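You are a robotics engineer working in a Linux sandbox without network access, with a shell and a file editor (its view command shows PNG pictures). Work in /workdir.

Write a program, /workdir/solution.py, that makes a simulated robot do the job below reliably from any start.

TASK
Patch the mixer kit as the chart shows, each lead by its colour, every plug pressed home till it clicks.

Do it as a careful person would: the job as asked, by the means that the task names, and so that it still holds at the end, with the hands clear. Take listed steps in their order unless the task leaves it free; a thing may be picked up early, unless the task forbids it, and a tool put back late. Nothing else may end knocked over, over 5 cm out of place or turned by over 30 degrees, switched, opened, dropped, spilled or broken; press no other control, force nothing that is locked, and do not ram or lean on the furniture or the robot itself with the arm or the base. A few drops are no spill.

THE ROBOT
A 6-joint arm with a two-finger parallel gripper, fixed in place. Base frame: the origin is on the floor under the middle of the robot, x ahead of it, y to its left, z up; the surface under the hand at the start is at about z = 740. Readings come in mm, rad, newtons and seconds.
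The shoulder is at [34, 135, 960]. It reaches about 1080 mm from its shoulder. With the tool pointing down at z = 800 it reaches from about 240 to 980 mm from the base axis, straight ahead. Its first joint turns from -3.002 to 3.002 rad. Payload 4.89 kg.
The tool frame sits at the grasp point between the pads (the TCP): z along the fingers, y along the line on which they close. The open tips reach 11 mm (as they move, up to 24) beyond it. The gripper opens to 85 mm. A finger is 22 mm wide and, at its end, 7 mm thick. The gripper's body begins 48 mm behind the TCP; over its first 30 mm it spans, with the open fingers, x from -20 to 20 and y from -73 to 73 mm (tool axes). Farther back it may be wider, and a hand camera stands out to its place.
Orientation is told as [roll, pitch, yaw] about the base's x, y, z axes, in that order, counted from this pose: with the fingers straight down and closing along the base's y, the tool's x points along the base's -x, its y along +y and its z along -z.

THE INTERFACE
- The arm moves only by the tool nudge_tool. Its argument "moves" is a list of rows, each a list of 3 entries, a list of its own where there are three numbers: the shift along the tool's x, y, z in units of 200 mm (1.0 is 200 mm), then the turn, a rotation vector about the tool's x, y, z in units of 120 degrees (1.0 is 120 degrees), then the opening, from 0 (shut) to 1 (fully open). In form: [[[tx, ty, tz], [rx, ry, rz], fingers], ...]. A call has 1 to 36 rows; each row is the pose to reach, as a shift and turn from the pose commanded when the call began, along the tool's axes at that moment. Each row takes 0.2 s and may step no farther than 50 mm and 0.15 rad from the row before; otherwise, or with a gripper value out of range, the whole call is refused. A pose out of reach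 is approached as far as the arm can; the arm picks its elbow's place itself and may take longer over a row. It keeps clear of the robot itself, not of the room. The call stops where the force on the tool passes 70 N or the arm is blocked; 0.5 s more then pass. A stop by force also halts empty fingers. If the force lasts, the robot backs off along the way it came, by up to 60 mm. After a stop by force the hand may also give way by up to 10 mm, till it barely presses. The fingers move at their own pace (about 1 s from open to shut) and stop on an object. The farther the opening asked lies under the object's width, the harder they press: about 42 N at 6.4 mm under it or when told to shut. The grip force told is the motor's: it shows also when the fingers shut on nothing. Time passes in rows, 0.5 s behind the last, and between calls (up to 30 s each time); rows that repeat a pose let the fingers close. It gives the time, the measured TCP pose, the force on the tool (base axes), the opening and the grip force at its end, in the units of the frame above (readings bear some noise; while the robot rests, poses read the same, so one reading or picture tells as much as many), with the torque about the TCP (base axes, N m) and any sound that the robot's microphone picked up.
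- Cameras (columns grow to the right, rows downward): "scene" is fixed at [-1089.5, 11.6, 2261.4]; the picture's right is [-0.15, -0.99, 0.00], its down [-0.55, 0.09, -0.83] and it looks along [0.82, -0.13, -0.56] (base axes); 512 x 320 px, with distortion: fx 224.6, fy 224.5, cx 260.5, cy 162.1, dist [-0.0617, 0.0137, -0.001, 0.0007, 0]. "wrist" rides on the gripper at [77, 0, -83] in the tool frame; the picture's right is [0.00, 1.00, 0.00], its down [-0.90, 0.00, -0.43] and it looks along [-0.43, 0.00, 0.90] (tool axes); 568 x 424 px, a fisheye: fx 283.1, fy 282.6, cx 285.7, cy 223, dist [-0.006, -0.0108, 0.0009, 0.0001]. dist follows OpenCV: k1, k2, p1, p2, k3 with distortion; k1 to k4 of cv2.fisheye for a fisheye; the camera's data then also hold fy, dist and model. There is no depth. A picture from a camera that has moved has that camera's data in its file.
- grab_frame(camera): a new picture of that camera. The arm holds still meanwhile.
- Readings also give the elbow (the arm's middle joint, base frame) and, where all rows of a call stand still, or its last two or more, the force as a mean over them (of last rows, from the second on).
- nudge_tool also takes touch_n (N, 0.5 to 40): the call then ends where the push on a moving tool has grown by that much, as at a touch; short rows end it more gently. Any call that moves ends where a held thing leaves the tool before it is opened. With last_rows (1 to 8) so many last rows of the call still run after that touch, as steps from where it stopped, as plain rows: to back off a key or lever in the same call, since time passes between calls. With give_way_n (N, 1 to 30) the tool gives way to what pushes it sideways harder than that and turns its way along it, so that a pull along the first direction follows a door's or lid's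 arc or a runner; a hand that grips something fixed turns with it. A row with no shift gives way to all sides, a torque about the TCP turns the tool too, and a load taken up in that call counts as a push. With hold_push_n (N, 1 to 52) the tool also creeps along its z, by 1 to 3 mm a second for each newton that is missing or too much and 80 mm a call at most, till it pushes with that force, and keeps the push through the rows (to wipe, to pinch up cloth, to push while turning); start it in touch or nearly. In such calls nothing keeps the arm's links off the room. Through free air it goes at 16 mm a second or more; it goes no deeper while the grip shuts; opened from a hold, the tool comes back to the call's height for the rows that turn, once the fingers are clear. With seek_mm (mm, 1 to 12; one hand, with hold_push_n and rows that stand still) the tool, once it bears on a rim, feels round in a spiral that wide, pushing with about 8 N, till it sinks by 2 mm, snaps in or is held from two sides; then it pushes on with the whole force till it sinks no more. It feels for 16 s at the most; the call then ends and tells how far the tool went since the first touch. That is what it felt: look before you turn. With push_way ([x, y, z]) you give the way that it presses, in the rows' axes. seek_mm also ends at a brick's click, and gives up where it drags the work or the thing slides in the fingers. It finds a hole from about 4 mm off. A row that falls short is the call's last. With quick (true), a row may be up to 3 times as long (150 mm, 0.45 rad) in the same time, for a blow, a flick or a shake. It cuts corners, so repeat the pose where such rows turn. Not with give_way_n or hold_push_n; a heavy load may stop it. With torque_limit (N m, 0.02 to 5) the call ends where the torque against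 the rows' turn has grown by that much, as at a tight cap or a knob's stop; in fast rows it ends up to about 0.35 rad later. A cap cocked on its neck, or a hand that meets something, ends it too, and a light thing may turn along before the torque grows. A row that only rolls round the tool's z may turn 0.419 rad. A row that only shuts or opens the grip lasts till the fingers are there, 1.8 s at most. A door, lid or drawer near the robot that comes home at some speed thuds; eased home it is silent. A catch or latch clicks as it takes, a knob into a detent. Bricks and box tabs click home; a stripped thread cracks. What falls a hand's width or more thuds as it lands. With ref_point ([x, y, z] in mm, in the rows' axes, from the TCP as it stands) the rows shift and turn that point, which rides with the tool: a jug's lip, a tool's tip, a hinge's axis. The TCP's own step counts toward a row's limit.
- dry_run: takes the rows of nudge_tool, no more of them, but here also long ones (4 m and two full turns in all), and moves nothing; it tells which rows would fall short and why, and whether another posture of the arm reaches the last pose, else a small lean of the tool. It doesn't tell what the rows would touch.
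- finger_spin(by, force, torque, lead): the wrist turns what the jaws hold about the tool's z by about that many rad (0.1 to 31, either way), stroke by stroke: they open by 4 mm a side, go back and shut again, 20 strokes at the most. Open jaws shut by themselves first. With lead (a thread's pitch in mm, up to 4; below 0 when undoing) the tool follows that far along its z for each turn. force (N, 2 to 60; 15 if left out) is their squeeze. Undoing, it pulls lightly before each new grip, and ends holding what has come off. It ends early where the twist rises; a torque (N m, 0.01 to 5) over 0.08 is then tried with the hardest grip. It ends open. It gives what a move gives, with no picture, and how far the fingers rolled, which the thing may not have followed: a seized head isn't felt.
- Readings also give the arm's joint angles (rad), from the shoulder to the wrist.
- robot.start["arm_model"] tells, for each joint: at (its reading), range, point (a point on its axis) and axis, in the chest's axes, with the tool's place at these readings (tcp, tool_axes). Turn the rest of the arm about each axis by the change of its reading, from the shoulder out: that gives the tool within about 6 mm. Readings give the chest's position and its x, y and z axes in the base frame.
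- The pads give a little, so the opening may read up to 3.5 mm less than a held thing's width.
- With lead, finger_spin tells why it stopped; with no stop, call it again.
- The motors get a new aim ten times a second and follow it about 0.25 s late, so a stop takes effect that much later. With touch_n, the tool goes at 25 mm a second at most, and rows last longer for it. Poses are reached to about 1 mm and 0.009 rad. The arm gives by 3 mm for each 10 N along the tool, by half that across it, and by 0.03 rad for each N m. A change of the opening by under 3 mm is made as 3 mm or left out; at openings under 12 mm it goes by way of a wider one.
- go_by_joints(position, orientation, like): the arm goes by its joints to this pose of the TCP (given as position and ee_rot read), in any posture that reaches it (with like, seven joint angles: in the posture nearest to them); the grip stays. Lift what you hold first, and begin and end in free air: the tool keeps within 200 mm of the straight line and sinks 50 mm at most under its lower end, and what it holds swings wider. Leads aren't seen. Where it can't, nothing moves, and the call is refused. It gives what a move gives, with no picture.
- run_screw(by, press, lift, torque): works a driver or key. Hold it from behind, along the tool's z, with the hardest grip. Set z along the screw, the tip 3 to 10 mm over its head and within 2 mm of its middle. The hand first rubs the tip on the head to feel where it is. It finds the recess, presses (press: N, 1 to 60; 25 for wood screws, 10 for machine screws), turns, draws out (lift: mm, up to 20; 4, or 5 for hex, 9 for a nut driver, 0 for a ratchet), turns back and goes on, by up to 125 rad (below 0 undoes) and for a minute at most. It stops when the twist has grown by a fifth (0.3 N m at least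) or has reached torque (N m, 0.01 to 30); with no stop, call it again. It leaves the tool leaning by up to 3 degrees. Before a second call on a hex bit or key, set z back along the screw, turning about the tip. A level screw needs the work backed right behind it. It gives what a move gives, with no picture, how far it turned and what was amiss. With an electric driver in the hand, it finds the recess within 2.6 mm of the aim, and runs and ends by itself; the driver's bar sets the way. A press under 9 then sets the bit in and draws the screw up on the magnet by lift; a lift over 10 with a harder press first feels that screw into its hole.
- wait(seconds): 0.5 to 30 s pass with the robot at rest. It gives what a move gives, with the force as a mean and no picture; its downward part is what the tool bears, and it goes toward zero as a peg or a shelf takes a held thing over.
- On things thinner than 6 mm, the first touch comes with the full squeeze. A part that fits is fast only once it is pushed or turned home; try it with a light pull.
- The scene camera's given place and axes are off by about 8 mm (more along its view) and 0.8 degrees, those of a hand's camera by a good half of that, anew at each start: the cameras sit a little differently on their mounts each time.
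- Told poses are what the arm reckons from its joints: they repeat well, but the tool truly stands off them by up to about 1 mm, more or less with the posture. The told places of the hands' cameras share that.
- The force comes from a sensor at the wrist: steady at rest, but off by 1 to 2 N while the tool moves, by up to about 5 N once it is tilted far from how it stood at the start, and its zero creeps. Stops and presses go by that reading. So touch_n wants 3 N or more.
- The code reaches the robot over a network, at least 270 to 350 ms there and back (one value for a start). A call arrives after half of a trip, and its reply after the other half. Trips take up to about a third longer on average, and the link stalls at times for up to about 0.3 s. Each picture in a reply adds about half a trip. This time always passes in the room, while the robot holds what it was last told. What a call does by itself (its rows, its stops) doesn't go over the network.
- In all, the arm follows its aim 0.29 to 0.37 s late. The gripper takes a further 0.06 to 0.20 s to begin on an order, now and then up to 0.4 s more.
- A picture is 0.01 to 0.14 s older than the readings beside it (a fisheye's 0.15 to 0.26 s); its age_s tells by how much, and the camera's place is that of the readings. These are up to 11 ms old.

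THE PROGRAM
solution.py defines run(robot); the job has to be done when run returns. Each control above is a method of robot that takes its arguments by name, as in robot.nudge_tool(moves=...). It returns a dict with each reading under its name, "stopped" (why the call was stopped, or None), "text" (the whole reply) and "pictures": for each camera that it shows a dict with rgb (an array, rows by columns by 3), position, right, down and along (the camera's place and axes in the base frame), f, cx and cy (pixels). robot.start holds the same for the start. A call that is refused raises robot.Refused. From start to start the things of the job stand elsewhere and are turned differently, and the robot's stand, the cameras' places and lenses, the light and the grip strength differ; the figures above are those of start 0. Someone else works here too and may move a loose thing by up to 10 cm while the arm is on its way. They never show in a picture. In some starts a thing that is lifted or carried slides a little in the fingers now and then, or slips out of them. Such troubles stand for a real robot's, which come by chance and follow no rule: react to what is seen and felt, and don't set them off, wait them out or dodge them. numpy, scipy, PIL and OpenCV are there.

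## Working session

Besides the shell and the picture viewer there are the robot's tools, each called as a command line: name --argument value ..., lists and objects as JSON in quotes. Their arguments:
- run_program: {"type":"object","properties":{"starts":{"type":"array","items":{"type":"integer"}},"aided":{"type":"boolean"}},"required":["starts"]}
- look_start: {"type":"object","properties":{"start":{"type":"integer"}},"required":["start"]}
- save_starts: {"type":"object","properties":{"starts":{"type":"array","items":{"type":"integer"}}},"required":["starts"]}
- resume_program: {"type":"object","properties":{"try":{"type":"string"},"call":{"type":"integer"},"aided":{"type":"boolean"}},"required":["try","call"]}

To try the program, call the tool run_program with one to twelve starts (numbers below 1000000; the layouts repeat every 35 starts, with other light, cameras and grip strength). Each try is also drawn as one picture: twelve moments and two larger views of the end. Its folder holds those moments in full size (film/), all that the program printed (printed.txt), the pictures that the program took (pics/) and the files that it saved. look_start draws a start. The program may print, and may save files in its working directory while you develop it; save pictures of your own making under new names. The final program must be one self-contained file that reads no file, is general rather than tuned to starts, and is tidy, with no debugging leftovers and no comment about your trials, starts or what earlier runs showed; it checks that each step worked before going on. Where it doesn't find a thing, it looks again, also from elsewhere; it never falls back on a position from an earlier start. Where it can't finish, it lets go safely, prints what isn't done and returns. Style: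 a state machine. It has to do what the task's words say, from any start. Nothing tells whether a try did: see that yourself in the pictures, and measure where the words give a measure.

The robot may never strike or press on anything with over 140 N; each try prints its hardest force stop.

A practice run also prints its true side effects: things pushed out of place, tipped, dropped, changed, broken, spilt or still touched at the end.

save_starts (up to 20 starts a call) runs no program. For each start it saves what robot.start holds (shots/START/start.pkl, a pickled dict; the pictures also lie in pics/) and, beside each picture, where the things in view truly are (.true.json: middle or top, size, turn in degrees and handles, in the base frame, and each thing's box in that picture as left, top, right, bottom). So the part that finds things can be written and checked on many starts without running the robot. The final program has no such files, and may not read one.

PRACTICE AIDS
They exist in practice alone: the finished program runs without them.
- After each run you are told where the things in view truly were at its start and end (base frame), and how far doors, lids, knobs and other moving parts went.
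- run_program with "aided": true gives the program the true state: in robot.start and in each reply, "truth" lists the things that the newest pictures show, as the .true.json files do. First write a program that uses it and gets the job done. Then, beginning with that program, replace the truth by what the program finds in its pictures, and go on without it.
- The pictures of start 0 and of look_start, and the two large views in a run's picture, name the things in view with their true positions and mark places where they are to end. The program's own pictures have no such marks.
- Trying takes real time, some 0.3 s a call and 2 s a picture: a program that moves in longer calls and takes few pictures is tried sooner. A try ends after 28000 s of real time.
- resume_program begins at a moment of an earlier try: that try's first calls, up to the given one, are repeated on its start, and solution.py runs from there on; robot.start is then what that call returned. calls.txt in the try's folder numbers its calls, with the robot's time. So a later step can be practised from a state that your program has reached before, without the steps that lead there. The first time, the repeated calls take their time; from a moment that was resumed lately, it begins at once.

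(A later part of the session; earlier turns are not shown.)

```bash
cd /workdir && cat src/20_kit.py src/30_chart.py
```

```text
# ---------------------------------------------------------------- the kit

# Kit frame: origin on the table under camera A's socket, u along the front row, v toward the mixer.
SOCKETS = {
    "CAMERA A": ("bnc", (0.0, 0.0, 40.0)),
    "CAMERA B": ("bnc", (80.0, 0.0, 40.0)),
    "CAMERA C": ("bnc", (160.0, 0.0, 40.0)),
    "ENCODER": ("hdmi", (246.0, 0.0, 40.0)),
    "ROUTER": ("rj45", (332.0, 0.0, 40.0)),
    "IN 1": ("bnc", (56.0, 123.0, 52.0)),
    "IN 2": ("bnc", (108.0, 123.0, 52.0)),
    "IN 3": ("bnc", (160.0, 123.0, 52.0)),
    "PROGRAM": ("hdmi", (218.0, 123.0, 52.0)),
    "NETWORK": ("rj45", (276.0, 123.0, 52.0)),
}
HOLES = {"bnc": (10.0, 10.0), "hdmi": (15.5, 6.0), "rj45": (13.0, 9.5)}
PLATE_SIDE = 28.0
BOARD = (-53.0, 385.0, -55.0, 178.0, 9.0)
TABLE_GUESS = 740.0


class Kit:
    def __init__(self, pose):
        self.pose = np.array(pose, float)
        self.origin, self.table = self.pose[:3], self.pose[2]
        self.u, self.v = heading(pose[3]), heading(pose[3] + math.pi / 2)
        self.axes = np.column_stack([self.u, self.v, UP])

    def world(self, local):
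        return self.origin + np.asarray(local, float) @ self.axes.T

    def local(self, points):
        return (np.asarray(points, float) - self.origin) @ self.axes

    def socket(self, name):
        return self.world(SOCKETS[name][1])

    def middle(self):
        return self.world([(BOARD[0] + BOARD[1]) / 2, (BOARD[2] + BOARD[3]) / 2, 40.0])


def board_outline(view):
    """Smallest rectangle round the wooden board in a view: middle, sides and bearing of the long side."""
    hsv = cv2.cvtColor(view.balanced(), cv2.COLOR_RGB2HSV)
    wood = (hsv[..., 0] > 22) & (hsv[..., 0] < 44) & (hsv[..., 1] > 0.3) & (hsv[..., 2] > 0.45)
    wood = ndimage.binary_opening(wood, iterations=2)
    pixels = np.argwhere(wood)[:, ::-1]
    points = view.on_level(pixels, TABLE_GUESS + BOARD[4])
    points = points[np.linalg.norm(points[:, :2], axis=1) < 1200, :2]
    if len(points) < 150:
        return None
    cells = ((points + 1200) / 8).astype(int)
    plan = np.zeros((301, 301), bool)
    plan[cells[:, 0], cells[:, 1]] = True
    labels = ndimage.label(ndimage.binary_dilation(plan, iterations=3))[0][cells[:, 0], cells[:, 1]]
    points = points[labels == np.bincount(labels).argmax()]
    middle, (a, b), angle = cv2.minAreaRect(points.astype(np.float32))
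    return at_height(middle, TABLE_GUESS), (max(a, b), min(a, b)), math.radians(angle + (90 if a < b else 0))


def socket_pattern(kind, pitch):
    """A socket's light plate with its hole, as seen from above."""
    p = grid(np.zeros(2), np.array([1.0, 0.0]), np.array([0.0, 1.0]), 17.0, 17.0, pitch)
    x, y = np.abs(p[..., 0]), np.abs(p[..., 1])
    w, h = HOLES[kind]
    hole = np.hypot(x, y) - w / 2 if kind == "bnc" else np.maximum(x - w / 2, y - h / 2)
    plate = np.minimum(PLATE_SIDE / 2 - np.maximum(x, y), hole)
    return (0.5 + 0.5 * np.tanh(plate / 0.7)).astype(np.float32)


def find_socket(view, kit, name, reach):
    """Match quality and pixel of a socket, looked for within reach of where the kit's pose puts it."""
    pitch = 0.5
    centre = kit.socket(name)
    if not view.shows(grid(centre, kit.u, kit.v, 18.0, 18.0, 18.0)).all():
        return 0.0, None
    patch = view.sample(grid(centre, kit.u, kit.v, 17 + reach, 17 + reach, pitch))[..., 0]
    pattern = socket_pattern(SOCKETS[name][0], pitch)
    score = cv2.matchTemplate(*[a - cv2.GaussianBlur(a, (0, 0), 6) for a in (patch, pattern)], cv2.TM_CCOEFF_NORMED)
    quality, at = peak_of(score)
    shift = at * pitch - reach
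    return quality, view.project(centre + shift[0] * kit.u + shift[1] * kit.v)


def sight_sockets(views, kit, reach):
    found = [(view, name, *find_socket(view, kit, name, reach)) for view in views for name in SOCKETS]
    return [(view, name, pixel) for view, name, quality, pixel in found if quality > 0.6]


def fit_kit(sightings, kit, mount):
    """Kit pose and camera mount that explain the sightings best, and the typical miss in pixels."""
    views = {id(view): view for view, _, _ in sightings}.values()

    def misses(x):
        for view in views:
            view.remount(x[4:])
        trial = Kit(x[:4])
        pixels = [view.project(trial.socket(name)) - pixel for view, name, pixel in sightings]
        return np.concatenate(pixels + [x[4:7] / 15, x[7:] / 0.03, [(x[2] - TABLE_GUESS) / 2]])

    fit = least_squares(misses, np.concatenate([kit.pose, mount]), loss="soft_l1", f_scale=0.5, x_scale="jac")
    miss = np.percentile(np.abs(misses(fit.x)[:-7]), 80)
    return Kit(fit.x[:4]), fit.x[4:], miss


def recognise_kit(view):
    """The kit's pose from a view of the whole board, or None."""
    outline = board_outline(view)
    if outline is None:
        return None
    middle, _, angle = outline
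    guesses = []
    for yaw in (angle, angle + math.pi):
        kit = Kit([*middle, yaw])
        kit = Kit([*(2 * middle - kit.middle())[:2], TABLE_GUESS, yaw])
        guesses.append((sight_sockets([view], kit, 16.0), kit))
    sightings, kit = max(guesses, key=lambda guess: len(guess[0]))
    if len(sightings) < 6:
        return None
    kit, _, miss = fit_kit(sightings, kit, np.zeros(6))
    return kit if miss < 1.0 else None


# ---------------------------------------------------------------- colours

HUES = {"red": (2.0, 16.0, 0.42), "yellow": (52.0, 12.0, 0.45), "green": (122.0, 35.0, 0.27), "blue": (218.0, 22.0, 0.42)}
LEADS = {"red": "bnc", "yellow": "bnc", "blue": "bnc", "black": "hdmi", "green": "rj45"}


def ramp(x, low, high):
    return np.clip((x - low) / (high - low), 0.0, 1.0)


def likeness(view, colour):
    """Per pixel, from 0 to 1, how much the picture has a lead's colour."""
    hue, saturation, value = cv2.split(cv2.cvtColor(view.balanced(), cv2.COLOR_RGB2HSV))
    if colour == "black":
        return ramp(value, 0.72, 0.38) * ramp(saturation * value, 0.2, 0.1)
    middle, spread, least = HUES[colour]
    off = np.abs((hue - middle + 180) % 360 - 180)
    return ramp(off, spread + 3, spread - 3) * ramp(saturation, least - 0.17, least + 0.17) * ramp(value, 0.06, 0.14)


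# ---------------------------------------------------------------- the chart

# The card leans back; places on it are (across, up the slope) from the middle of its lower edge.
CHART_SIZE, CHART_LEAN, CHART_FOOT = (420.0, 300.0), math.radians(30), 5.0
CHART_ROWS = 203.0 - 44.5 * np.arange(5)
BAR_HALF_LENGTH = 71.0
GLYPHS = {
    "A": ("..#..", ".#.#.", ".#.#.", ".#.#.", "#####", "#...#", "#...#"),
    "B": ("####.", "#...#", "#...#", "####.", "#...#", "#...#", "####."),
    "C": (".###.", "#...#", "#....", "#....", "#....", "#...#", ".###."),
    "1": ("..#..", "###..", "..#..", "..#..", "..#..", "..#..", "#####"),
    "2": (".###.", "#...#", "....#", "..##.", ".#...", "#....", "#####"),
    "3": (".###.", "#...#", "....#", "..##.", "....#", "#...#", ".###."),
}


class Chart:
    def __init__(self, x, y, yaw, table):
        self.foot = np.array([x, y, table + CHART_FOOT])
        self.across, self.back = heading(yaw), heading(yaw + math.pi / 2)
        self.slope = math.cos(CHART_LEAN) * UP + math.sin(CHART_LEAN) * self.back

    def at(self, across, up):
        return self.foot + np.multiply.outer(across, self.across) + np.multiply.outer(up, self.slope)


def colour_bar(view, colour, kit):
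    """End pixels of the chart's bar of a colour: the thickest long straight streak behind the board."""
    labels, count = ndimage.label(likeness(view, colour) > 0.5)
    best = (0, None)
    for label in 1 + np.flatnonzero(np.bincount(labels.ravel())[1:count + 1] > 120):
        pixels = np.argwhere(labels == label)[:, ::-1].astype(float)
        middle = pixels.mean(axis=0)
        _, spread, axes = np.linalg.svd(pixels - middle, full_matrices=False)
        length, width = spread * math.sqrt(12 / len(pixels))
        behind = kit.local(view.on_level(middle, kit.table))[1] > BOARD[3]
        if behind and 50 < length < 220 and width < 0.15 * length and len(pixels) > best[0]:
            ends = middle + np.outer([-0.5, 0.5], axes[0] * length)
            best = (len(pixels), ends[np.argsort(view.rays(ends) @ kit.u)])
    return best[1]


def locate_chart(view, kit):
    """The chart's pose and the colour of each row from the top, or None."""
    bars = {colour: colour_bar(view, colour, kit) for colour in HUES}
    if any(ends is None for ends in bars.values()):
        return None
    order = sorted(bars, key=lambda colour: -view.rays(bars[colour])[:, 2].sum())
    fits = []
    for black_row in range(5):
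        colours = order[:black_row] + ["black"] + order[black_row:]

        def misses(x):
            chart = Chart(*x, kit.table)
            ends = np.array([-BAR_HALF_LENGTH, BAR_HALF_LENGTH])
            return np.concatenate([(view.project(chart.at(ends, np.full(2, up))) - bars[colour]).ravel()
                                   for colour, up in zip(colours, CHART_ROWS) if colour != "black"])

        fit = least_squares(misses, [*kit.world([160, 240, 0])[:2], kit.pose[3]], loss="soft_l1", x_scale="jac")
        fits.append((np.median(np.abs(fit.fun)), Chart(*fit.x, kit.table), colours))
    miss, chart, colours = min(fits, key=lambda fit: fit[0])
    return (chart, colours) if miss < 2.0 else None


def last_sign_scores(view, chart, side, row, signs):
    """How well the last sign in a row's left (-1) or right (+1) box matches each of the given signs."""
    pitch = 0.4
    centre = chart.at(side * 130.0, CHART_ROWS[row] + 6.5)
    grey = view.sample(grid(centre, chart.across, -chart.slope, 54.5, 14.5, pitch)).mean(axis=2)
    ink = ramp(grey, np.percentile(grey, 85), np.percentile(grey, 2))
    labels = ndimage.label(ink > 0.5)[0]
    marks = [box for box in ndimage.find_objects(labels)
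             if 9 < (box[0].stop - box[0].start) * pitch < 27 and (box[1].stop - box[1].start) * pitch > 5]
    if not marks:
        return np.zeros(len(signs))
    mark = cv2.resize(ink[max(marks, key=lambda box: box[1].stop)], (5, 7), interpolation=cv2.INTER_AREA)
    return np.array([np.corrcoef(mark.ravel(), [c == "#" for c in "".join(GLYPHS[sign])])[0, 1] for sign in signs])


def read_chart(view, chart, colours):
    """For each lead its front-row socket and its mixer socket, or None if the print is not clear."""
    rows = [row for row, colour in enumerate(colours) if LEADS[colour] == "bnc"]
    routes = {colour: [name for name, (kind, _) in SOCKETS.items() if kind == LEADS[colour]]
              for colour in colours if LEADS[colour] != "bnc"}
    for side, word, signs in ((-1, "CAMERA ", "ABC"), (1, "IN ", "123")):
        scores = np.nan_to_num([last_sign_scores(view, chart, side, row, signs) for row in rows])
        picks = linear_sum_assignment(scores, maximize=True)[1]
        if np.sum(picks == scores.argmax(axis=1)) < 3 or scores.max(axis=1).min() < 0.4:
            return None
        for row, pick in zip(rows, picks):
            routes.setdefault(colours[row], []).append(word + signs[pick])
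    return routes
```

```bash
cd /workdir && cat src/35_plugs.py src/50_hand.py dev_survey.py dv.py show.py lib.py
```

```text
# ---------------------------------------------------------------- plugs

# Plug frame: origin in the middle of the body's front face, x toward the nose, y along the body's width.
BODY_LENGTH, BOOT_LENGTH, CABLE = 28.0, 12.0, 4.2
SHAPES = {
    "bnc": {"width": 14.0, "height": 14.0, "nose": 10.0, "colour_ends": -12.0},
    "hdmi": {"width": 20.0, "height": 12.0, "nose": 9.0, "colour_ends": 0.0},
    "rj45": {"width": 15.0, "height": 13.0, "nose": 13.0, "colour_ends": 0.0},
}


def ring(x, radius):
    a = np.arange(16) * math.pi / 8
    return np.column_stack([np.full(16, x), radius * np.cos(a), radius * np.sin(a)])


def coloured_parts(kind):
    """Corner points of the plug's coloured convex parts: its body and its boot."""
    shape = SHAPES[kind]
    if kind == "bnc":
        body = np.vstack([ring(x, shape["width"] / 2) for x in (shape["colour_ends"], -BODY_LENGTH)])
    else:
        half = np.array([BODY_LENGTH, shape["width"], shape["height"]]) / 2
        signs = np.array([[x, y, z] for x in (-1, 1) for y in (-1, 1) for z in (-1, 1)])
        body = np.vstack([signs * (half - 1.0 + np.eye(3)[k]) for k in range(3)]) - [half[0], 0, 0]
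    return body, np.vstack([ring(-BODY_LENGTH, 4.4), ring(-BODY_LENGTH - BOOT_LENGTH, 2.4)])


class Plug:
    def __init__(self, colour, face, angles):
        """angles: bearing of the nose, its dip under the level, and the roll about the plug's length."""
        self.colour, self.kind = colour, LEADS[colour]
        self.shape = SHAPES[self.kind]
        self.face, self.angles = np.array(face, float), np.array(angles, float)
        self.axes = turn(UP * angles[0]) @ turn([0, angles[1], 0]) @ turn([angles[2], 0, 0])
        self.way = self.axes[:, 0]
        self.middle = self.along(-BODY_LENGTH / 2)
        self.on_edge = abs(math.sin(angles[2])) > 0.7

    def along(self, x):
        return self.face + np.multiply.outer(x, self.way)

    def world(self, local):
        return self.face + np.asarray(local) @ self.axes.T


def plug_stencils(kind):
    """Weights that score a plan of a colour (1 mm a pixel) for a plug, at each of 36 bearings."""
    shape = SHAPES[kind]
    half, front = shape["width"] / 2, shape["colour_ends"]
    p = grid(np.zeros(2), np.array([1.0, 0.0]), np.array([0.0, 1.0]), 32, 32, 1.0)
    stencils = []
    for angle in np.arange(36) * math.pi / 18:
        x = p @ heading(angle)[:2] + (front - BODY_LENGTH) / 2
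        y = np.abs(p @ heading(angle + math.pi / 2)[:2])
        rear = -BODY_LENGTH - x
        zones = [(0.7, (x < front - 1) & (rear < -1) & (y < half - 1)),
                 (0.3, (rear > 0) & (rear < 16) & (y < 3.5 - 0.14 * rear)),
                 (-0.35, (x > front + 2.5) & (x < front + 11) & (y < half)),
                 (-0.35, (x < front) & (rear < 0) & (y > half + 2) & (y < half + 5)),
                 (-0.3, (rear > 3.5) & (rear < 14) & (y > 6) & (y < half + 4))]
        stencils.append(sum(weight * zone / zone.sum() for weight, zone in zones).astype(np.float32))
    return stencils


STENCILS = {kind: plug_stencils(kind) for kind in SHAPES}


def spot_plugs(view, colour, kit, centre, reach, level=0.0, hidden=None):
    """Plugs of a colour that lie within reach of a centre, roughly, as (score, plug), the clearest first."""
    shape = SHAPES[LEADS[colour]]
    points = grid(at_height(centre, kit.table + level + shape["height"] / 2), kit.u, kit.v, reach, reach, 1.0)
    image = likeness(view, colour)
    if hidden is not None:
        image = np.where(hidden, np.float32(0), image)
    seen = view.shows(points)
    plan = view.sample(points, image) * seen
    depth = cv2.distanceTransform((plan > 0.5).astype(np.uint8), cv2.DIST_L2, 5)
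    cores = (depth > 4.6) & (depth == ndimage.maximum_filter(depth, 7)) & (ndimage.maximum_filter(depth, 21) < 19)
    padded = np.pad(plan, 42)
    found = []
    for row, col in np.argwhere(cores):
        window = padded[row:row + 85, col:col + 85]
        scores = np.array([cv2.matchTemplate(window, stencil, cv2.TM_CCORR) for stencil in STENCILS[LEADS[colour]]])
        k, down, right = np.unravel_index(scores.argmax(), scores.shape)
        yaw = kit.pose[3] + k * math.pi / 18
        middle = points[row, col] + (right - 10) * kit.u + (down - 10) * kit.v
        plug = Plug(colour, middle + heading(yaw) * (BODY_LENGTH - shape["colour_ends"]) / 2, [yaw, 0, 0])
        if scores.max() > 0.55 and view.shows(plug.along(np.array([-42.0, 4.0]))).all():
            found.append((float(scores.max()), plug))
    return distinct(found)


def distinct(found):
    kept = []
    for score, plug in sorted(found, key=lambda item: -item[0]):
        if all(np.linalg.norm(plug.along(-18.0) - other.along(-18.0)) > 12 for _, other in kept):
            kept.append((score, plug))
    return kept


def outline_marks(view, image, plug, reach):
    """Points on the plug's outline (plug frame), the outline's normals, and the pixels where the colour ends."""
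    parts = coloured_parts(plug.kind)
    hulls = [view.project(plug.world(part)).astype(np.float32) for part in parts]
    points, normals = [], []
    for part, pixels, other in zip(parts, hulls, hulls[::-1]):
        order, cover = cv2.convexHull(pixels, returnPoints=False).ravel(), cv2.convexHull(other)
        lengths = np.linalg.norm(pixels[np.roll(order, -1)] - pixels[order], axis=1)
        ends = np.cumsum(lengths)
        for s in np.arange(0.5, ends[-1], max(2.0, ends[-1] / 60)):
            i = np.searchsorted(ends, s)
            a, b, t = order[i], order[(i + 1) % len(order)], 1 - (ends[i] - s) / lengths[i]
            pixel, edge = pixels[a] + t * (pixels[b] - pixels[a]), (pixels[b] - pixels[a]) / lengths[i]
            point = part[a] + t * (part[b] - part[a])
            if point[0] > 0.5 - BODY_LENGTH - BOOT_LENGTH and cv2.pointPolygonTest(cover, pixel.tolist(), True) < -1.5:
                points.append(point)
                normals.append([edge[1], -edge[0]])
    points, normals = np.array(points), np.array(normals)
    steps = np.arange(-reach - 2, reach + 2.1, 0.5)
    start = view.project(plug.world(points))
    lines = (start[:, None] + steps[None, :, None] * normals[:, None]).astype(np.float32)
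    profile = cv2.remap(image, lines[..., 0], lines[..., 1], cv2.INTER_LINEAR)
    fall = profile[:, :-8] - profile[:, 8:]
    best = np.argmax(fall * (1 - 0.3 * np.abs(steps[4:-4]) / reach), axis=1)
    near = np.take_along_axis(profile, best[:, None] + np.arange(9), axis=1)
    drop = np.maximum(near[:, :-1] - near[:, 1:], 0) + 1e-6
    offset = steps[best] + drop @ (0.25 + 0.5 * np.arange(8)) / drop.sum(axis=1)
    good = (fall[np.arange(len(best)), best] > 0.45) & view.shows(plug.world(points))
    return points[good], normals[good], (start + offset[:, None] * normals)[good], len(points)


def fit_plug(views, plug, firmness):
    """Fit a plug's outline to pictures; firmness weighs its height and dip against change.

    Returns the plug and the share of its outline that the pictures bear out."""
    images = [likeness(view, plug.colour) for view in views]
    first = plug
    weights = np.array([0.02, 0.02, firmness, 0.5, 30 * firmness, 2.0 if plug.kind != "bnc" else 100.0])

    def moved(x):
        trial = Plug(first.colour, np.zeros(3), first.angles + x[3:])
        return Plug(first.colour, first.along(-20.0) + x[:3] + 20 * trial.way, trial.angles)

    x = np.zeros(7)
    for reach in (9, 6, 3, 2):
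        marks = [outline_marks(view, image, plug, reach) for view, image in zip(views, images)]

        def misses(x):
            trial = moved(x[:6])
            gaps = [np.sum((view.project(trial.world(points)) - pixels) * normals, axis=1) + x[6]
                    for view, (points, normals, pixels, _) in zip(views, marks)]
            return np.concatenate(gaps + [weights * x[:6], [2.0 * x[6]]])

        fit = least_squares(misses, x, loss="soft_l1", f_scale=0.6, x_scale=[1, 1, 1, 0.05, 0.05, 0.1, 1], max_nfev=15)
        x, plug = fit.x, moved(fit.x[:6])
    return plug, np.sum(np.abs(fit.fun[:-7]) < 1.0) / sum(mark[3] for mark in marks)


# ---------------------------------------------------------------- moving the hand

FULL_GAP, LOOK_GAP = 85.0, 30.0


class Hand:
    """The robot's controls in terms of poses in the base frame."""

    def __init__(self, robot):
        self.robot = robot
        self.reply = robot.start
        self.gap = self.reply["finger_gap"]
        self.mount = np.zeros(6)

    @property
    def pose(self):
        return tool_pose(self.reply)

    @property
    def force(self):
        return np.array(self.reply.get("mean force", self.reply["wrist_force"]), float)

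    @property
    def width(self):
        return self.reply["finger_gap"]

    @property
    def clicked(self):
        return any(word in str(self.reply.get("heard", "")) for word in ("snap", "click"))

    def follow(self, poses, gap=None, **options):
        """Run through the poses; False if the robot stopped on the way."""
        self.gap = self.gap if gap is None else gap
        for i in range(0, len(poses), 36):
            p0, R0 = self.pose
            moves = [[(R0.T @ (p - p0) / 200).tolist(), (rotvec_of(R0.T @ R) / math.radians(120)).tolist(),
                      min(1.0, self.gap / FULL_GAP)] for p, R in poses[i:i + 36]]
            self.reply = self.robot.nudge_tool(moves=moves, **options)
            if self.reply["stopped"]:
                return False
        return True

    def go(self, *goals, gap=None, step=40.0, **options):
        poses = [self.pose]
        for goal in goals:
            poses += between(poses[-1], goal, step=step)
        return self.follow(poses[1:], gap, **options)

    def shift(self, by, **options):
        p, R = self.pose
        return self.go((p + by, R), **options)

    def grip(self, gap):
        self.follow([self.pose], gap)

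    def look(self):
        return View(self.robot.grab_frame(camera="wrist")["pictures"]["wrist"], self.mount)


import pickle
def run(robot):
    h=Hand(robot)
    out=[]
    def look(tag):
        r=robot.grab_frame(camera='wrist'); out.append((tag,r)); return View(r['pictures']['wrist'])
    def see(tag,*a):
        pose=viewing_pose(*a)
        q=joints_for(*pose)
        if q is None: print(tag,'unreachable'); return
        h.go(pose,gap=LOOK_GAP)
        if h.reply['stopped'] or 'out of reach' in h.reply['text']: print(tag,h.reply['text'])
        return look(tag)
    mid,size,ang=board_outline(View(robot.start['pictures']['wrist']))
    v=see('o1',mid,400,bearing(mid)+math.pi)
    mid,size,ang=board_outline(v)
    if heading(ang+math.pi/2)@mid<0: ang+=math.pi
    v=see('o2',mid,330,ang-math.pi/2)
    mid,size,_=board_outline(v)
    kit=Kit([*mid,ang]); kit=Kit([*(2*mid-kit.middle())[:2],740,ang])
    print(kit.pose,size,kit.local(SHOULDER))
    f=ang-math.pi/2
    see('c1',kit.world([110,50,45]),225,f-1.2,0.25)
    see('c2',kit.world([160,55,45]),200,f,0.0)
    see('c3',kit.world([220,50,45]),225,f+1.2,0.25)
    see('c4',kit.world([160,50,45]),230,f,0.55)
    see('ch',kit.world([160,320,130]),330,f,0.7)
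    see('L',kit.world([-160,50,0]),380,f,0.2)
    see('R',kit.world([490,50,0]),380,f,0.2)
    pickle.dump(out,open('survey.pkl','wb'))
import pickle,glob,re,sys
for f in sorted(glob.glob('/workdir/src/[1-4]*.py')): exec(compile(open(f).read(),f,'exec'))
np.set_printoptions(precision=2,suppress=True,linewidth=160)
STARTS=[0,1,2,3,4,8,11,15,18,20,30,31]
def survey(s):
    D=dict(pickle.load(open(f'/workdir/runs/009_start{s}/survey.pkl','rb')))
    return {k:View(r['pictures']['wrist']) for k,r in D.items()},D
def calib(V):
    kit=recognise_kit(V['o2'])
    if kit is None: return None
    mount=np.zeros(6); vs=[V[k] for k in ('o2','c1','c2','c3','c4')]
    for reach in (12.,3.):
        S=sight_sockets(vs,kit,reach); kit,mount,miss=fit_kit(S,kit,mount)
        for v in V.values(): v.remount(mount)
    return kit,mount,miss,S
import sys,pickle,cv2,numpy as np
# show.py out cols scale files...
out,cols,sc=sys.argv[1],int(sys.argv[2]),float(sys.argv[3])
ims=[]
for f in sys.argv[4:]:
    crop=None
    if ':' in f: f,c=f.split(':'); crop=list(map(int,c.split(',')))
    if f.endswith('pkl'):
        d=pickle.load(open(f,'rb')); d=d.get('pictures',{'w':d}); im=list(d.values())[-1]['rgb'][:,:,::-1]
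    else: im=cv2.imread(f)
    if crop: im=im[crop[1]:crop[3],crop[0]:crop[2]]
    im=cv2.resize(im,None,fx=sc,fy=sc,interpolation=cv2.INTER_CUBIC)
    cv2.putText(im,f.split('/')[-1][:-4],(3,14),0,0.5,(0,255,255),1)
    ims.append(im)
h=max(i.shape[0] for i in ims);w=max(i.shape[1] for i in ims)
ims=[cv2.copyMakeBorder(i,0,h-i.shape[0],0,w-i.shape[1],0) for i in ims]
while len(ims)%cols: ims.append(ims[0]*0)
cv2.imwrite(out,np.vstack([np.hstack(ims[i:i+cols]) for i in range(0,len(ims),cols)]))
import numpy as np, cv2, pickle, math
from scipy.spatial.transform import Rotation as Rot
R0=np.diag([-1.,1,-1])
def R_of(rpy): return Rot.from_euler('xyz',rpy).as_matrix()@R0
def rpy_of(R): return Rot.from_matrix(R@R0).as_euler('xyz')
def unit(v): v=np.asarray(v,float); return v/np.linalg.norm(v)
def rot(axis,a): return Rot.from_rotvec(unit(axis)*a).as_matrix()
Z=np.array([0,0,1.])
CAMP=np.array([77.,0,-83]); 
CAMR=np.array([[0,1,0],[-0.9023,0,-0.4313],[-0.4313,0,0.9023]]).T
def look_pose(campos,along,up):
    along=unit(along); down=-np.asarray(up,float); down=unit(down-along*(down@along)); right=np.cross(down,along)
    Rc=np.c_[right,down,along]; R=Rc@CAMR.T
    u,_,vt=np.linalg.svd(R); R=u@vt
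    return np.asarray(campos,float)-R@CAMP,R
class Arm:
    def __init__(s,robot):
        s.r=robot; s.last=robot.start; s.sync(); s.g=robot.start['finger_gap']; s.n=0
    def sync(s):
        s.p=np.array(s.last['position'],float); s.R=R_of(s.last['ee_rot'])
    def rows(s,way,step=45.,ang=0.14):
        out=[];p0,Rr,g0=s.p,s.R,s.g
        for w in way:
            p,R,g=w[:3]
            rv=Rot.from_matrix(Rr.T@R).as_rotvec()
            n=max(1,int(math.ceil(max(np.linalg.norm(p-p0)/step,np.linalg.norm(rv)/ang))))
            if len(w)>3: n=max(n,w[3])
            for i in range(1,n+1):
                out.append((p0+(p-p0)*i/n,Rr@Rot.from_rotvec(rv*i/n).as_matrix(),g))
            p0,Rr=p,R
        return out
    def go(s,p=None,R=None,g=None,n=1,step=45.,ang=0.14,**kw):
        p=s.p if p is None else np.asarray(p,float); R=s.R if R is None else R; g=s.g if g is None else g
        return s.path([(p,R,g,n)],step,ang,**kw)
    def path(s,way,step=45.,ang=0.14,**kw):
        rows=s.rows(way,step,ang)
        while rows:
            part,rows=rows[:20],rows[20:]
            mv=[[list(map(float,s.R.T@(p-s.p)/200)),list(map(float,Rot.from_matrix(s.R.T@R).as_rotvec()/np.radians(120))),float(np.clip(g/85,0,1))] for p,R,g in part]
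            s.last=s.r.nudge_tool(moves=mv,**kw)
            s.p,s.R,s.g=part[-1]
            if s.last['stopped'] or 'hold_push_n' in kw or 'give_way_n' in kw:
                s.sync(); break
        return s.last
    def snap(s,name,cam='wrist'):
        r=s.r.grab_frame(camera=cam)
        pickle.dump(r,open(f'{name}.pkl','wb'))
        return r

class Cam:
    def __init__(s,pic,corr=None):
        s.rgb=pic['rgb']; s.p=np.array(pic['position'],float)
        R=np.c_[pic['right'],pic['down'],pic['along']]; u,_,vt=np.linalg.svd(R); s.R=u@vt
        s.p0,s.R0=s.p.copy(),s.R.copy()
        s.f=np.array([pic['f'],pic['fy']]); s.c=np.array([pic['cx'],pic['cy']]); s.k=np.array(pic['dist'])
        if corr is not None: s.correct(corr)
    def correct(s,x):
        s.p=s.p0+s.R0@x[:3]; s.R=s.R0@Rot.from_rotvec(x[3:6]).as_matrix(); return s
    def proj(s,P):
        q=(np.asarray(P,float)-s.p)@s.R
        r=np.hypot(q[...,0],q[...,1])+1e-9; t=np.arctan2(r,q[...,2]); t2=t*t
        td=t*(1+t2*(s.k[0]+t2*(s.k[1]+t2*(s.k[2]+t2*s.k[3]))))
        return q[...,:2]*(td/r)[...,None]*s.f+s.c
    def ray(s,uv):
        m=(np.asarray(uv,float)-s.c)/s.f; td=np.linalg.norm(m,axis=-1)+1e-12; t=td.copy()
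        for _ in range(8):
            t2=t*t; t=td/(1+t2*(s.k[0]+t2*(s.k[1]+t2*(s.k[2]+t2*s.k[3]))))
        q=np.concatenate([m*(np.sin(t)/td)[...,None],np.cos(t)[...,None]],-1)
        return q@s.R.T
    def onz(s,uv,z):
        d=s.ray(uv); return s.p+d*((z-s.p[2])/d[...,2])[...,None]
    def rect(s,o,ex,ey,w,h,res):
        u,v=np.meshgrid(np.arange(int(w/res))*res,np.arange(int(h/res))*res)
        P=np.asarray(o,float)+u[...,None]*np.asarray(ex,float)+v[...,None]*np.asarray(ey,float)
        m=s.proj(P).astype(np.float32)
        return cv2.remap(s.rgb,m[...,0],m[...,1],cv2.INTER_CUBIC)
def load(f):
    d=pickle.load(open(f,'rb')); return d['pictures']['wrist']
def brief(r): return ' | '.join(l for l in r['text'].split('\n') if not l.startswith(('chest','elbow','joint')))
def toolR(d,n,a):
    z=math.sin(a)*d-math.cos(a)*n; x=math.cos(a)*d+math.sin(a)*n
    return np.c_[x,np.cross(z,x),z]
K=np.array([-11.,0,24])
LIM=np.array([[-2.96,2.96],[-1.65,1.95],[0.035,2.86],[-1.15,4.76],[0,2.96],[-3.05,3.05]])
def ik(p,R):
    z=R[:,2]; W=p-242*z-np.array([60,0,960.])
    r=math.hypot(W[0],W[1])
    if r<140: return None
    q0=math.atan2(W[1],W[0])-math.asin(134/r)
    s=np.array([-math.sin(q0),math.cos(q0),0]); o=np.array([math.cos(q0),math.sin(q0),0])
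    w=unit(np.cross(z,s)); W1=W-100*w
    a,b=W1@o,W1[2]; c=(a*a+b*b-425**2-392**2)/(2*425*392)
    if abs(c)>1: return None
    q3=math.acos(c); q1=math.atan2(a,b)-math.atan2(392*math.sin(q3),425+392*c)
    q4=q1+q3-math.atan2(-w[2],w@o)
    return np.array([q0,q1,q3,q4,math.acos(z@s),math.atan2(np.cross(w,-R[:,0])@z,-w@R[:,0])])
```

```bash
cd /workdir && ls runs runs/009_start0 runs/009_start0/film runs/007_start31 runs/007_start31/* | head -90; cat shots/0/pics/000_wrist.true.json | head -c 3500
```

```text
runs/007_start31/b1.pkl
runs/007_start31/b3.pkl
runs/007_start31/b4.pkl
runs/007_start31/b5.pkl
runs/007_start31/b7.pkl
runs/007_start31/b9.pkl
runs/007_start31/calls.txt
runs/007_start31/film.png
runs/007_start31/g1.pkl
runs/007_start31/g3.pkl
runs/007_start31/g4.pkl
runs/007_start31/g5.pkl
runs/007_start31/g7.pkl
runs/007_start31/g9.pkl
runs/007_start31/printed.txt
runs/007_start31/solution.py

runs:
002_start1
004_start31
005_start31
006_start31
007_start31
008_start31
009_start0
009_start1
009_start11
009_start15
009_start18
009_start2
009_start20
009_start3
009_start30
009_start31
009_start4
009_start8

runs/007_start31:
b1.pkl
b3.pkl
b4.pkl
b5.pkl
b7.pkl
b9.pkl
calls.txt
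film
film.png
g1.pkl
g3.pkl
g4.pkl
g5.pkl
g7.pkl
g9.pkl
pics
printed.txt
solution.py

runs/007_start31/film:
00_0s.png
01_12s.png
02_35s.png
03_49s.png
04_73s.png
05_83s.png
06_101s.png
07_116s.png
08_131s.png
09_147s.png
10_180s.png
11_193s.png

runs/007_start31/pics:
000_scene.json
000_scene.png
000_wrist.json
000_wrist.png
008_wrist.json
008_wrist.png
011_wrist.json
011_wrist.png
014_wrist.json
014_wrist.png
016_wrist.json
016_wrist.png
020_wrist.json
020_wrist.png
025_wrist.json
025_wrist.png
033_wrist.json
033_wrist.png
{"time_s": 0.0, "things": [{"name": "red lead", "centre": [237.0, 703.0, 745.0], "corners": [[334.0, 703.0, 747.0], [171.0, 744.0, 747.0], [159.0, 710.0, 742.0], [317.0, 642.0, 748.0]], "top_z": 748.0, "box": [485, -42, 570, 64]}, {"name": "red plug", "centre": [338.0, 632.0, 747.0], "size": [14.0, 14.0, 50.0], "yaw": -116.0, "tilt": 89, "foot_top_z": [739.0, 756.0], "box": [504, 16, 538, 58]}, {"name": "red plug", "centre": [356.0, 697.0, 747.0], "size": [14.0, 14.0, 50.0], "yaw": -105.0, "tilt": 90, "foot_top_z": [739.0, 755.0], "box": [528, 37, 557, 78]}, {"name": "yellow lead", "centre": [329.0, 778.0, 743.0], "corners": [[422.0, 751.0, 747.0], [269.0, 834.0, 742.0], [254.0, 802.0, 742.0], [400.0, 713.0, 747.0]], "top_z": 747.0, "box": [521, 14, 586, 112]}, {"name": "yellow plug", "centre": [420.0, 702.0, 747.0], "size": [14.0, 14.0, 50.0], "yaw": -119.0, "tilt": 90, "foot_top_z": [740.0, 754.0], "box": [531, 72, 557, 109]}, {"name": "yellow plug", "centre": [442.0, 740.0, 747.0], "size": [14.0, 14.0, 50.0], "yaw": -119.0, "tilt": 90, "foot_top_z": [740.0, 755.0], "box": [542, 89, 566, 124]}, {"name": "blue lead", "centre": [226.0, 679.0, 746.0], "corners": [[209.0, 757.0, 742.0], [183.0, 740.0, 744.0], [243.0, 592.0, 746.0], [275.0, 598.0, 747.0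]], "top_z": 751.0, "box": [482, -42, 555, 29]}, {"name": "blue plug", "centre": [244.0, 569.0, 748.0], "size": [14.0, 14.0, 50.0], "yaw": 2.0, "tilt": 96, "foot_top_z": [738.0, 759.0], "box": [476, -33, 506, -11]}, {"name": "blue plug", "centre": [288.0, 579.0, 747.0], "size": [14.0, 14.0, 50.0], "yaw": 36.0, "tilt": 90, "foot_top_z": [739.0, 755.0], "box": [479, -16, 518, 20]}, {"name": "black lead", "centre": [968.0, 210.0, 743.0], "corners": [[1042.0, 175.0, 742.0], [908.0, 285.0, 746.0], [881.0, 251.0, 746.0], [1019.0, 148.0, 742.0]], "top_z": 746.0, "box": [243, 317, 311, 366]}, {"name": "black plug", "centre": [863.0, 265.0, 746.0], "size": [20.0, 12.0, 49.0], "yaw": 52.0, "tilt": 90, "foot_top_z": [740.0, 752.0], "box": [292, 302, 313, 320]}, {"name": "black plug", "centre": [891.0, 299.0, 746.0], "size": [20.0, 12.0, 49.0], "yaw": 52.0, "tilt": 90, "foot_top_z": [740.0, 752.0], "box": [309, 312, 331, 330]}, {"name": "green lead", "centre": [869.0, 142.0, 743.0], "corners": [[950.0, 132.0, 742.0], [788.0, 195.0, 746.0], [773.0, 154.0, 746.0], [937.0, 100.0, 742.0]], "top_z": 746.0, "box": [213, 273, 262, 341]}, {"name": "green plug", "centre": [750.0, 162.0, 746.0], "size": [15.0, 13.0, 53.0], "yaw": 70.0, "tilt": 90, "foot_top_z": [740.0, 753.0], "box": [232, 245, 247, 273]}, {"name": "green plug", "centre": [765.0, 203.0, 746.0], "size": [15.0, 13.0, 53.0], "yaw": 70.0, "tilt": 90, "foot_top_z": [740.0, 753.0], "box": [258, 253, 274, 281]}]}
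```

View /workdir/start0/pics/000_wrist.png

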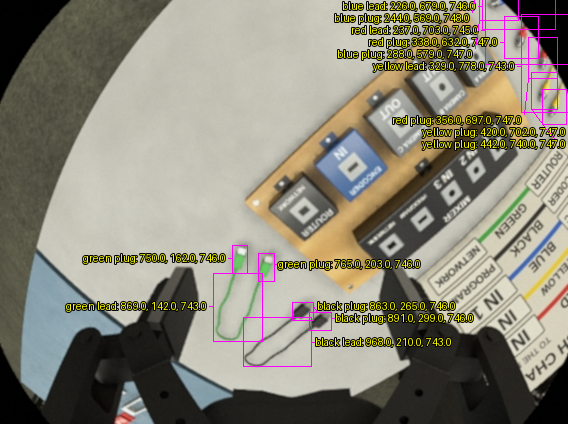

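View /workdir/runs/007_start31/film.png

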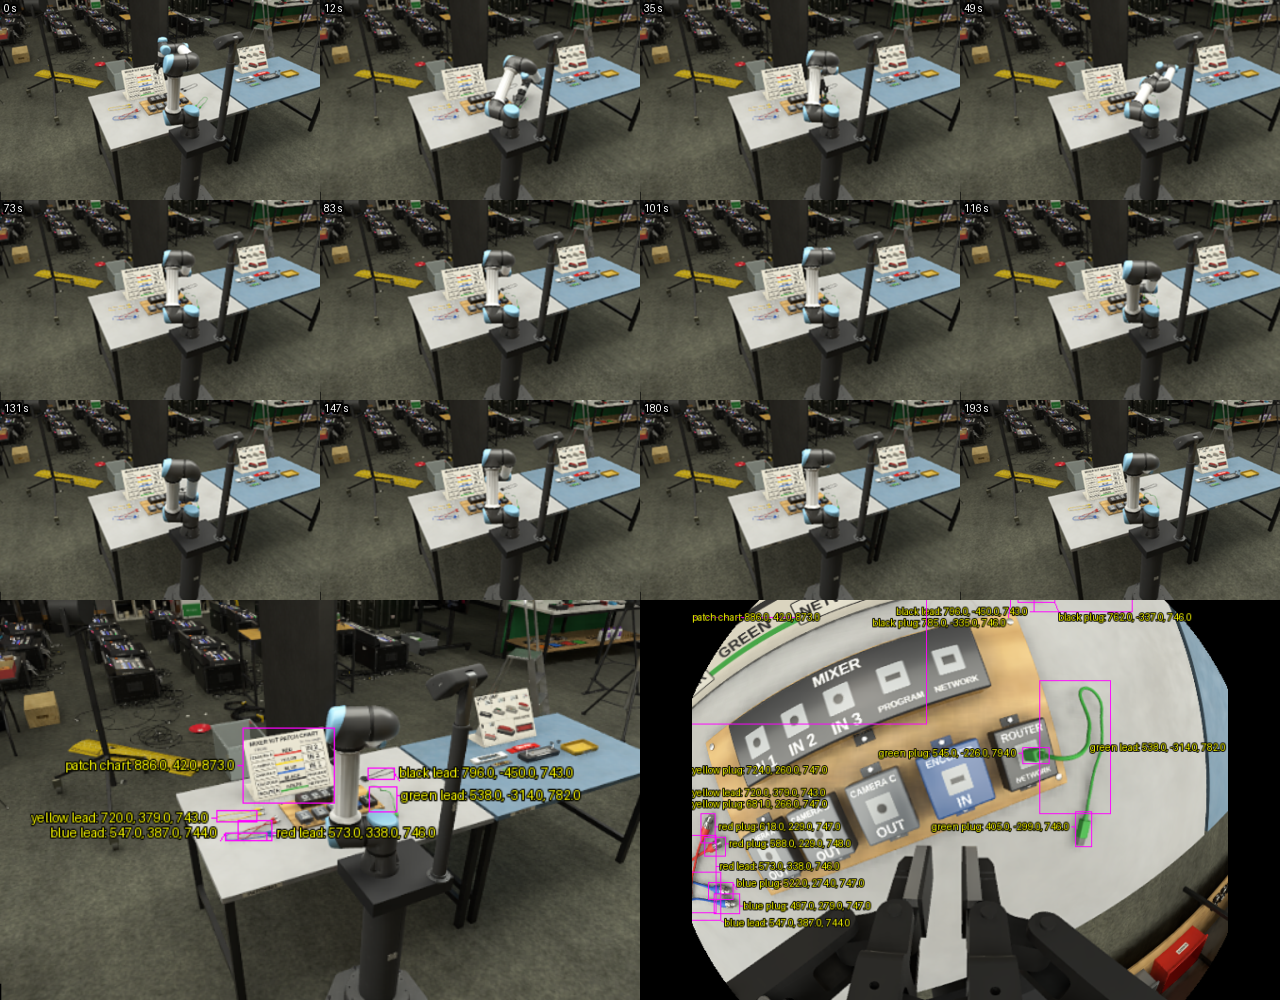

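```bash
cd /workdir && cat runs/007_start31/solution.py; cat runs/007_start31/printed.txt | cut -c1-400 | head -40
```

```text
import sys,os,time
sys.path.insert(0,'/workdir')
from lib import *
def run(robot):
    a=Arm(robot)
    def tr(r,name): return [(t['centre'],t.get('yaw'),t.get('tilt')) for t in r['truth'] if t['name']==name+' plug']
    def do(tag,c,yaw,nose,sock,h,err=(0,0)):
        A=np.radians(60)
        d=np.array([np.cos(np.radians(yaw+90)),np.sin(np.radians(yaw+90)),0])
        L=40+nose
        tip=np.array(c,float)+d*L/2
        R=toolR(d,Z,A)
        k=tip-d*(nose+16); k[2]=741
        p=k-R@K
        r=a.go(np.r_[a.p[:2],950]);
        r=a.go(np.r_[p[:2],930],R,36); print('above',brief(r),r['joint angles'])
        r=a.go(p+[0,0,5]); 
        r=a.go(p+[0,0,-4],n=5,touch_n=4); print('touch',r['position'],r['stopped'],p)
        r=a.go(np.r_[p[:2],r['position'][2]+1.5]); a.snap(tag[0]+'1')
        r=a.go(g=0); print('grip',brief(r))
        tipT=a.R.T@(tip-a.p); print('tipT',tipT)
        def tp(r): return np.round(np.array(r['position'])+R_of(r['ee_rot'])@tipT,1)
        r=a.go(a.p+[0,0,80]); a.snap(tag[0]+'3')
        R2=toolR(-Z,np.array(h,float),A)
        s=np.array(sock)+np.r_[err,0]
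        r=a.go(s+[0,0,70]-R2@tipT,R2); print('over',brief(r),r['joint angles']); a.snap(tag[0]+'4')
        r=a.go(s+[0,0,3]-R2@tipT,R2); r=a.snap(tag[0]+'5')
        r=a.go(n=4,hold_push_n=12,seek_mm=5,push_way=list(a.R.T@-Z)); print(brief(r),tp(r))
        for f in (14,18,22,26,30,34,38):
            if 'heard' in r['text']: break
            r=a.go(n=8,hold_push_n=f,push_way=list(a.R.T@-Z)); print(f,brief(r),tp(r))
        a.snap(tag[0]+'7')
        r=a.go(g=34)
        r=a.go(a.p-a.R[:,2]*60)
        r=a.go(a.p+[0,0,120]); r=a.snap(tag[0]+'9'); print(tr(r,tag))
    do('green',(436,-290,746),34,13,(544.5,-226.3,779),(1,0,0))
    do('black',(738,-349,746),16,9,(544.5,-140.8,779),(1,0,0),err=(1.5,1.5))
    a.go(np.r_[a.p[:2],1000],g=14)
    e=np.array([0.6,-0.8,0])
    def probe(ang):
        # ang: direction of 'down' in the tool xz plane, from +z toward +x
        t=np.radians(ang); z=-math.cos(t)*Z+abs(math.sin(t))*e; x=-math.sin(t)*Z-np.sign(t)*math.cos(t)*e
        return np.c_[x,np.cross(z,x),z]
    for ang in (-60,-70,-80,-90,0.01,40,50,60,75,90):
        R=probe(ang) if abs(ang)>1 else R_of([0,0,0])
        r=a.go(np.r_[400,30,900],R)
        r=a.go(np.r_[400,30,800 if ang<45 else 870])
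        r=a.go(np.r_[400,30,745],touch_n=5,step=15); print(ang,round(r['position'][2]-740,1),r['ft_torque'],r['wrist_force'],r['joint angles'],r['stopped'][:30] if r['stopped'] else None)
        r=a.go(np.r_[400,30,900])
above time: 5.8 | position: [446.9, -304.4, 930.0] | ee_rot: [0.0, 1.04, -0.977] | wrist_force: [1.7, 2.9, -1.1] | ft_torque: [-0.08, 0.27, 0.35] | finger_gap: 36.3 | grasp_force: 0.1 [-0.953, 0.684, 0.0, 1.281, 0.925, 1.55, 0.012]
touch [445.8, -305.5, 760.8] stopped in row 5: the force on the tool changed by as much as was asked; the commanded pose now lies on the row's line, as far along as the tool got [ 445.94502753 -304.74410965  762.52627944]
grip time: 14.1 | position: [446.0, -304.6, 762.3] | ee_rot: [0.0, 1.045, -0.977] | wrist_force: [2.1, 1.9, -1.0] | mean force: [1.99, 1.87, -0.69] | ft_torque: [-0.01, 0.29, 0.32] | finger_gap: 14.8 | grasp_force: 29.9
tipT [8.12825930e+00 1.70221673e-02 4.64838441e+01]
over time: 20.7 | position: [561.3, -226.3, 893.3] | ee_rot: [-0.002, -0.527, -3.138] | wrist_force: [-0.2, -0.2, -0.5] | ft_torque: [0.05, 0.01, -0.03] | finger_gap: 15.2 | grasp_force: 29.6 [-0.552, 0.522, 0.0, 1.531, 1.592, 1.838, 2.649]
time: 30.1 | position: [561.0, -226.8, 815.2] | ee_rot: [-0.01, -0.541, -3.14] | wrist_force: [0.9, 0.4, 0.7] | mean force: [2.05, 0.42, 6.0] | ft_torque: [-0.04, 0.02, 0.03] | finger_gap: 15.2 | grasp_force: 29.8 | the tool went since the first touch: [0.1, -0.5, -4.7] | stopped in row 4: it sank and bears again, or is held from two sides; the commanded pose is now the measured one [ 544.  -226.4
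14 time: 32.7 | position: [561.3, -226.7, 811.4] | ee_rot: [-0.011, -0.546, -3.14] | wrist_force: [-1.8, 1.2, 10.3] | mean force: [-1.6, 1.18, 9.91] | ft_torque: [0.07, 0.36, -0.04] | finger_gap: 15.2 | grasp_force: 29.9 | heard: snap [ 544.1 -226.2  767.5]
[([405.0, -299.0, 746.0], 65.0, 90), ([545.0, -226.0, 794.0], -90.0, 1)]
above time: 44.1 | position: [718.8, -344.5, 928.5] | ee_rot: [-0.282, 0.843, -1.735] | wrist_force: [1.7, 2.4, -0.5] | ft_torque: [-0.15, 0.24, 0.22] | finger_gap: 36.6 | grasp_force: 0.0 | out of reach, approached as far as the arm can: row 15 (row 15: joint 3 at its end (1 is at the shoulder); short by 7.0 mm and 0.07 rad) [-0.801, 1.314, 0.0, 0.033, 0.553, 1.148, 0.627]
touch [689.6, -375.7, 767.2] stopped in row 5: the force on the tool changed by as much as was asked; the commanded pose now lies on the row's line, as far along as the tool got [ 742.35082808 -364.17314068  762.52627944]
grip time: 51.6 | position: [732.6, -365.1, 767.6] | ee_rot: [-0.272, 0.843, -1.726] | wrist_force: [1.7, 1.7, -1.1] | mean force: [1.68, 1.44, -0.2] | ft_torque: [-0.01, 0.23, 0.21] | finger_gap: 0.0 | grasp_force: 23.9
tipT [ 7.12549893 -4.69559875 45.44577423]
over time: 57.5 | position: [552.3, -141.3, 859.1] | ee_rot: [0.014, -0.522, 3.131] | wrist_force: [0.1, -0.2, -0.2] | ft_torque: [0.04, 0.05, -0.02] | finger_gap: 0.0 | grasp_force: 23.9 [-0.438, 0.492, 0.0, 1.674, 1.689, 1.792, 2.765]
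time: 72.6 | position: [549.6, -139.7, 803.5] | ee_rot: [0.0, -0.557, -3.133] | wrist_force: [-0.6, -0.6, -0.1] | mean force: [-0.09, 0.32, 7.78] | ft_torque: [-0.02, 0.13, 0.0] | finger_gap: 0.0 | grasp_force: 0.0 | the tool went since the first touch: [-3.8, 1.9, -2.8] | stops so far: 1, the hardest at 70 N | stopped in row 4: it sank and bears again, or is held from two sides; the commanded pos
14 time: 75.2 | position: [549.6, -139.7, 803.4] | ee_rot: [0.0, -0.557, -3.135] | wrist_force: [-2.9, 1.1, 14.1] | mean force: [-2.73, 0.94, 13.67] | ft_torque: [-0.03, 0.27, -0.01] | finger_gap: 0.0 | grasp_force: 0.1 | stops so far: 1, the hardest at 70 N [ 531.6 -135.1  761.1]
18 time: 77.8 | position: [549.6, -139.7, 803.4] | ee_rot: [0.0, -0.558, -3.135] | wrist_force: [-4.2, 1.1, 20.2] | mean force: [-3.51, 1.15, 17.65] | ft_torque: [0.02, 0.27, -0.06] | finger_gap: 0.0 | grasp_force: 0.0 | stops so far: 1, the hardest at 70 N [ 531.6 -135.1  761.1]
22 time: 80.4 | position: [549.6, -139.7, 803.3] | ee_rot: [0.0, -0.558, -3.135] | wrist_force: [-3.7, 1.2, 20.7] | mean force: [-4.17, 1.36, 21.35] | ft_torque: [0.0, 0.32, -0.06] | finger_gap: 0.0 | grasp_force: 0.0 | stops so far: 1, the hardest at 70 N [ 531.6 -135.1  761. ]
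26 time: 83.0 | position: [549.7, -139.7, 803.3] | ee_rot: [0.002, -0.561, -3.134] | wrist_force: [-4.9, 1.7, 26.1] | mean force: [-4.86, 1.62, 25.41] | ft_torque: [-0.02, 0.37, -0.04] | finger_gap: 0.0 | grasp_force: 0.0 | stops so far: 1, the hardest at 70 N [ 531.5 -135.2  761. ]
30 time: 85.7 | position: [549.7, -139.7, 803.3] | ee_rot: [0.002, -0.561, -3.134] | wrist_force: [-5.6, 2.1, 29.3] | mean force: [-5.58, 1.88, 29.35] | ft_torque: [-0.04, 0.38, -0.02] | finger_gap: 0.0 | grasp_force: 0.1 | stops so far: 1, the hardest at 70 N [ 531.5 -135.2  761. ]
34 time: 88.3 | position: [549.7, -139.7, 803.3] | ee_rot: [0.002, -0.562, -3.135] | wrist_force: [-6.5, 2.3, 34.6] | mean force: [-6.31, 2.18, 33.53] | ft_torque: [0.0, 0.47, -0.06] | finger_gap: 0.0 | grasp_force: 0.0 | stops so far: 1, the hardest at 70 N [ 531.5 -135.2  761. ]
38 time: 91.0 | position: [549.7, -139.7, 803.3] | ee_rot: [0.002, -0.562, -3.136] | wrist_force: [-7.1, 2.5, 38.0] | mean force: [-7.05, 2.45, 37.53] | ft_torque: [-0.02, 0.45, -0.07] | finger_gap: 0.0 | grasp_force: 0.0 | stops so far: 1, the hardest at 70 N [ 531.5 -135.2  761. ]
[]
-60 137.2 [0.03, -0.09, 0.04] [-0.6, -0.1, -0.1] [-0.454, -0.187, 0.0, 2.498, 2.334, 1.745, 2.983] None
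-70 137.3 [-0.01, -0.05, 0.02] [-0.3, 0.3, 0.6] [-0.48, -0.255, 0.0, 2.615, 2.555, 1.712, 2.927] None
-80 137.6 [0.02, -0.19, 0.07] [-1.3, -0.1, -0.3] [-0.522, -0.295, 0.0, 2.738, 2.813, 1.653, 2.868] None
-90 152.0 [-0.05, -0.27, 0.11] [-1.9, 0.2, -0.3] [-0.539, -0.229, 0.0, 2.78, 3.093, 1.597, 2.841] None
0.01 93.2 [0.01, -0.22, 0.13] [-1.9, 0.0, 0.4] [-0.431, 0.431, 0.0, 2.267, 3.213, 1.723, 3.0] None
40 170.1 [-0.06, -0.26, 0.1] [-2.1, 0.4, 0.6] [-0.398, 0.365, 0.0, 2.021, 2.889, 1.731, 3.033] None
50 182.4 [-0.08, -0.25, 0.12] [-1.8, 0.4, -0.1] [-0.393, 0.351, 0.0, 1.941, 2.705, 1.738, 3.047] None
60 195.7 [0.04, -0.18, 0.09] [-1.2, -0.2, 0.2] [-0.391, 0.344, 0.0, 1.855, 2.525, 1.735, 3.051] None
75 225.3 [0.1, -0.21, 0.09] [-1.4, -0.7, 0.4] [-0.379, 0.328, 0.0, 1.754, 2.34, 1.744, 3.063] None
90 255.0 [-0.02, -0.14, 0.04] [-0.9, 0.0, -0.4] [-0.375, 0.309, 0.0, 1.669, 2.171, 1.738, 3.06] None
```

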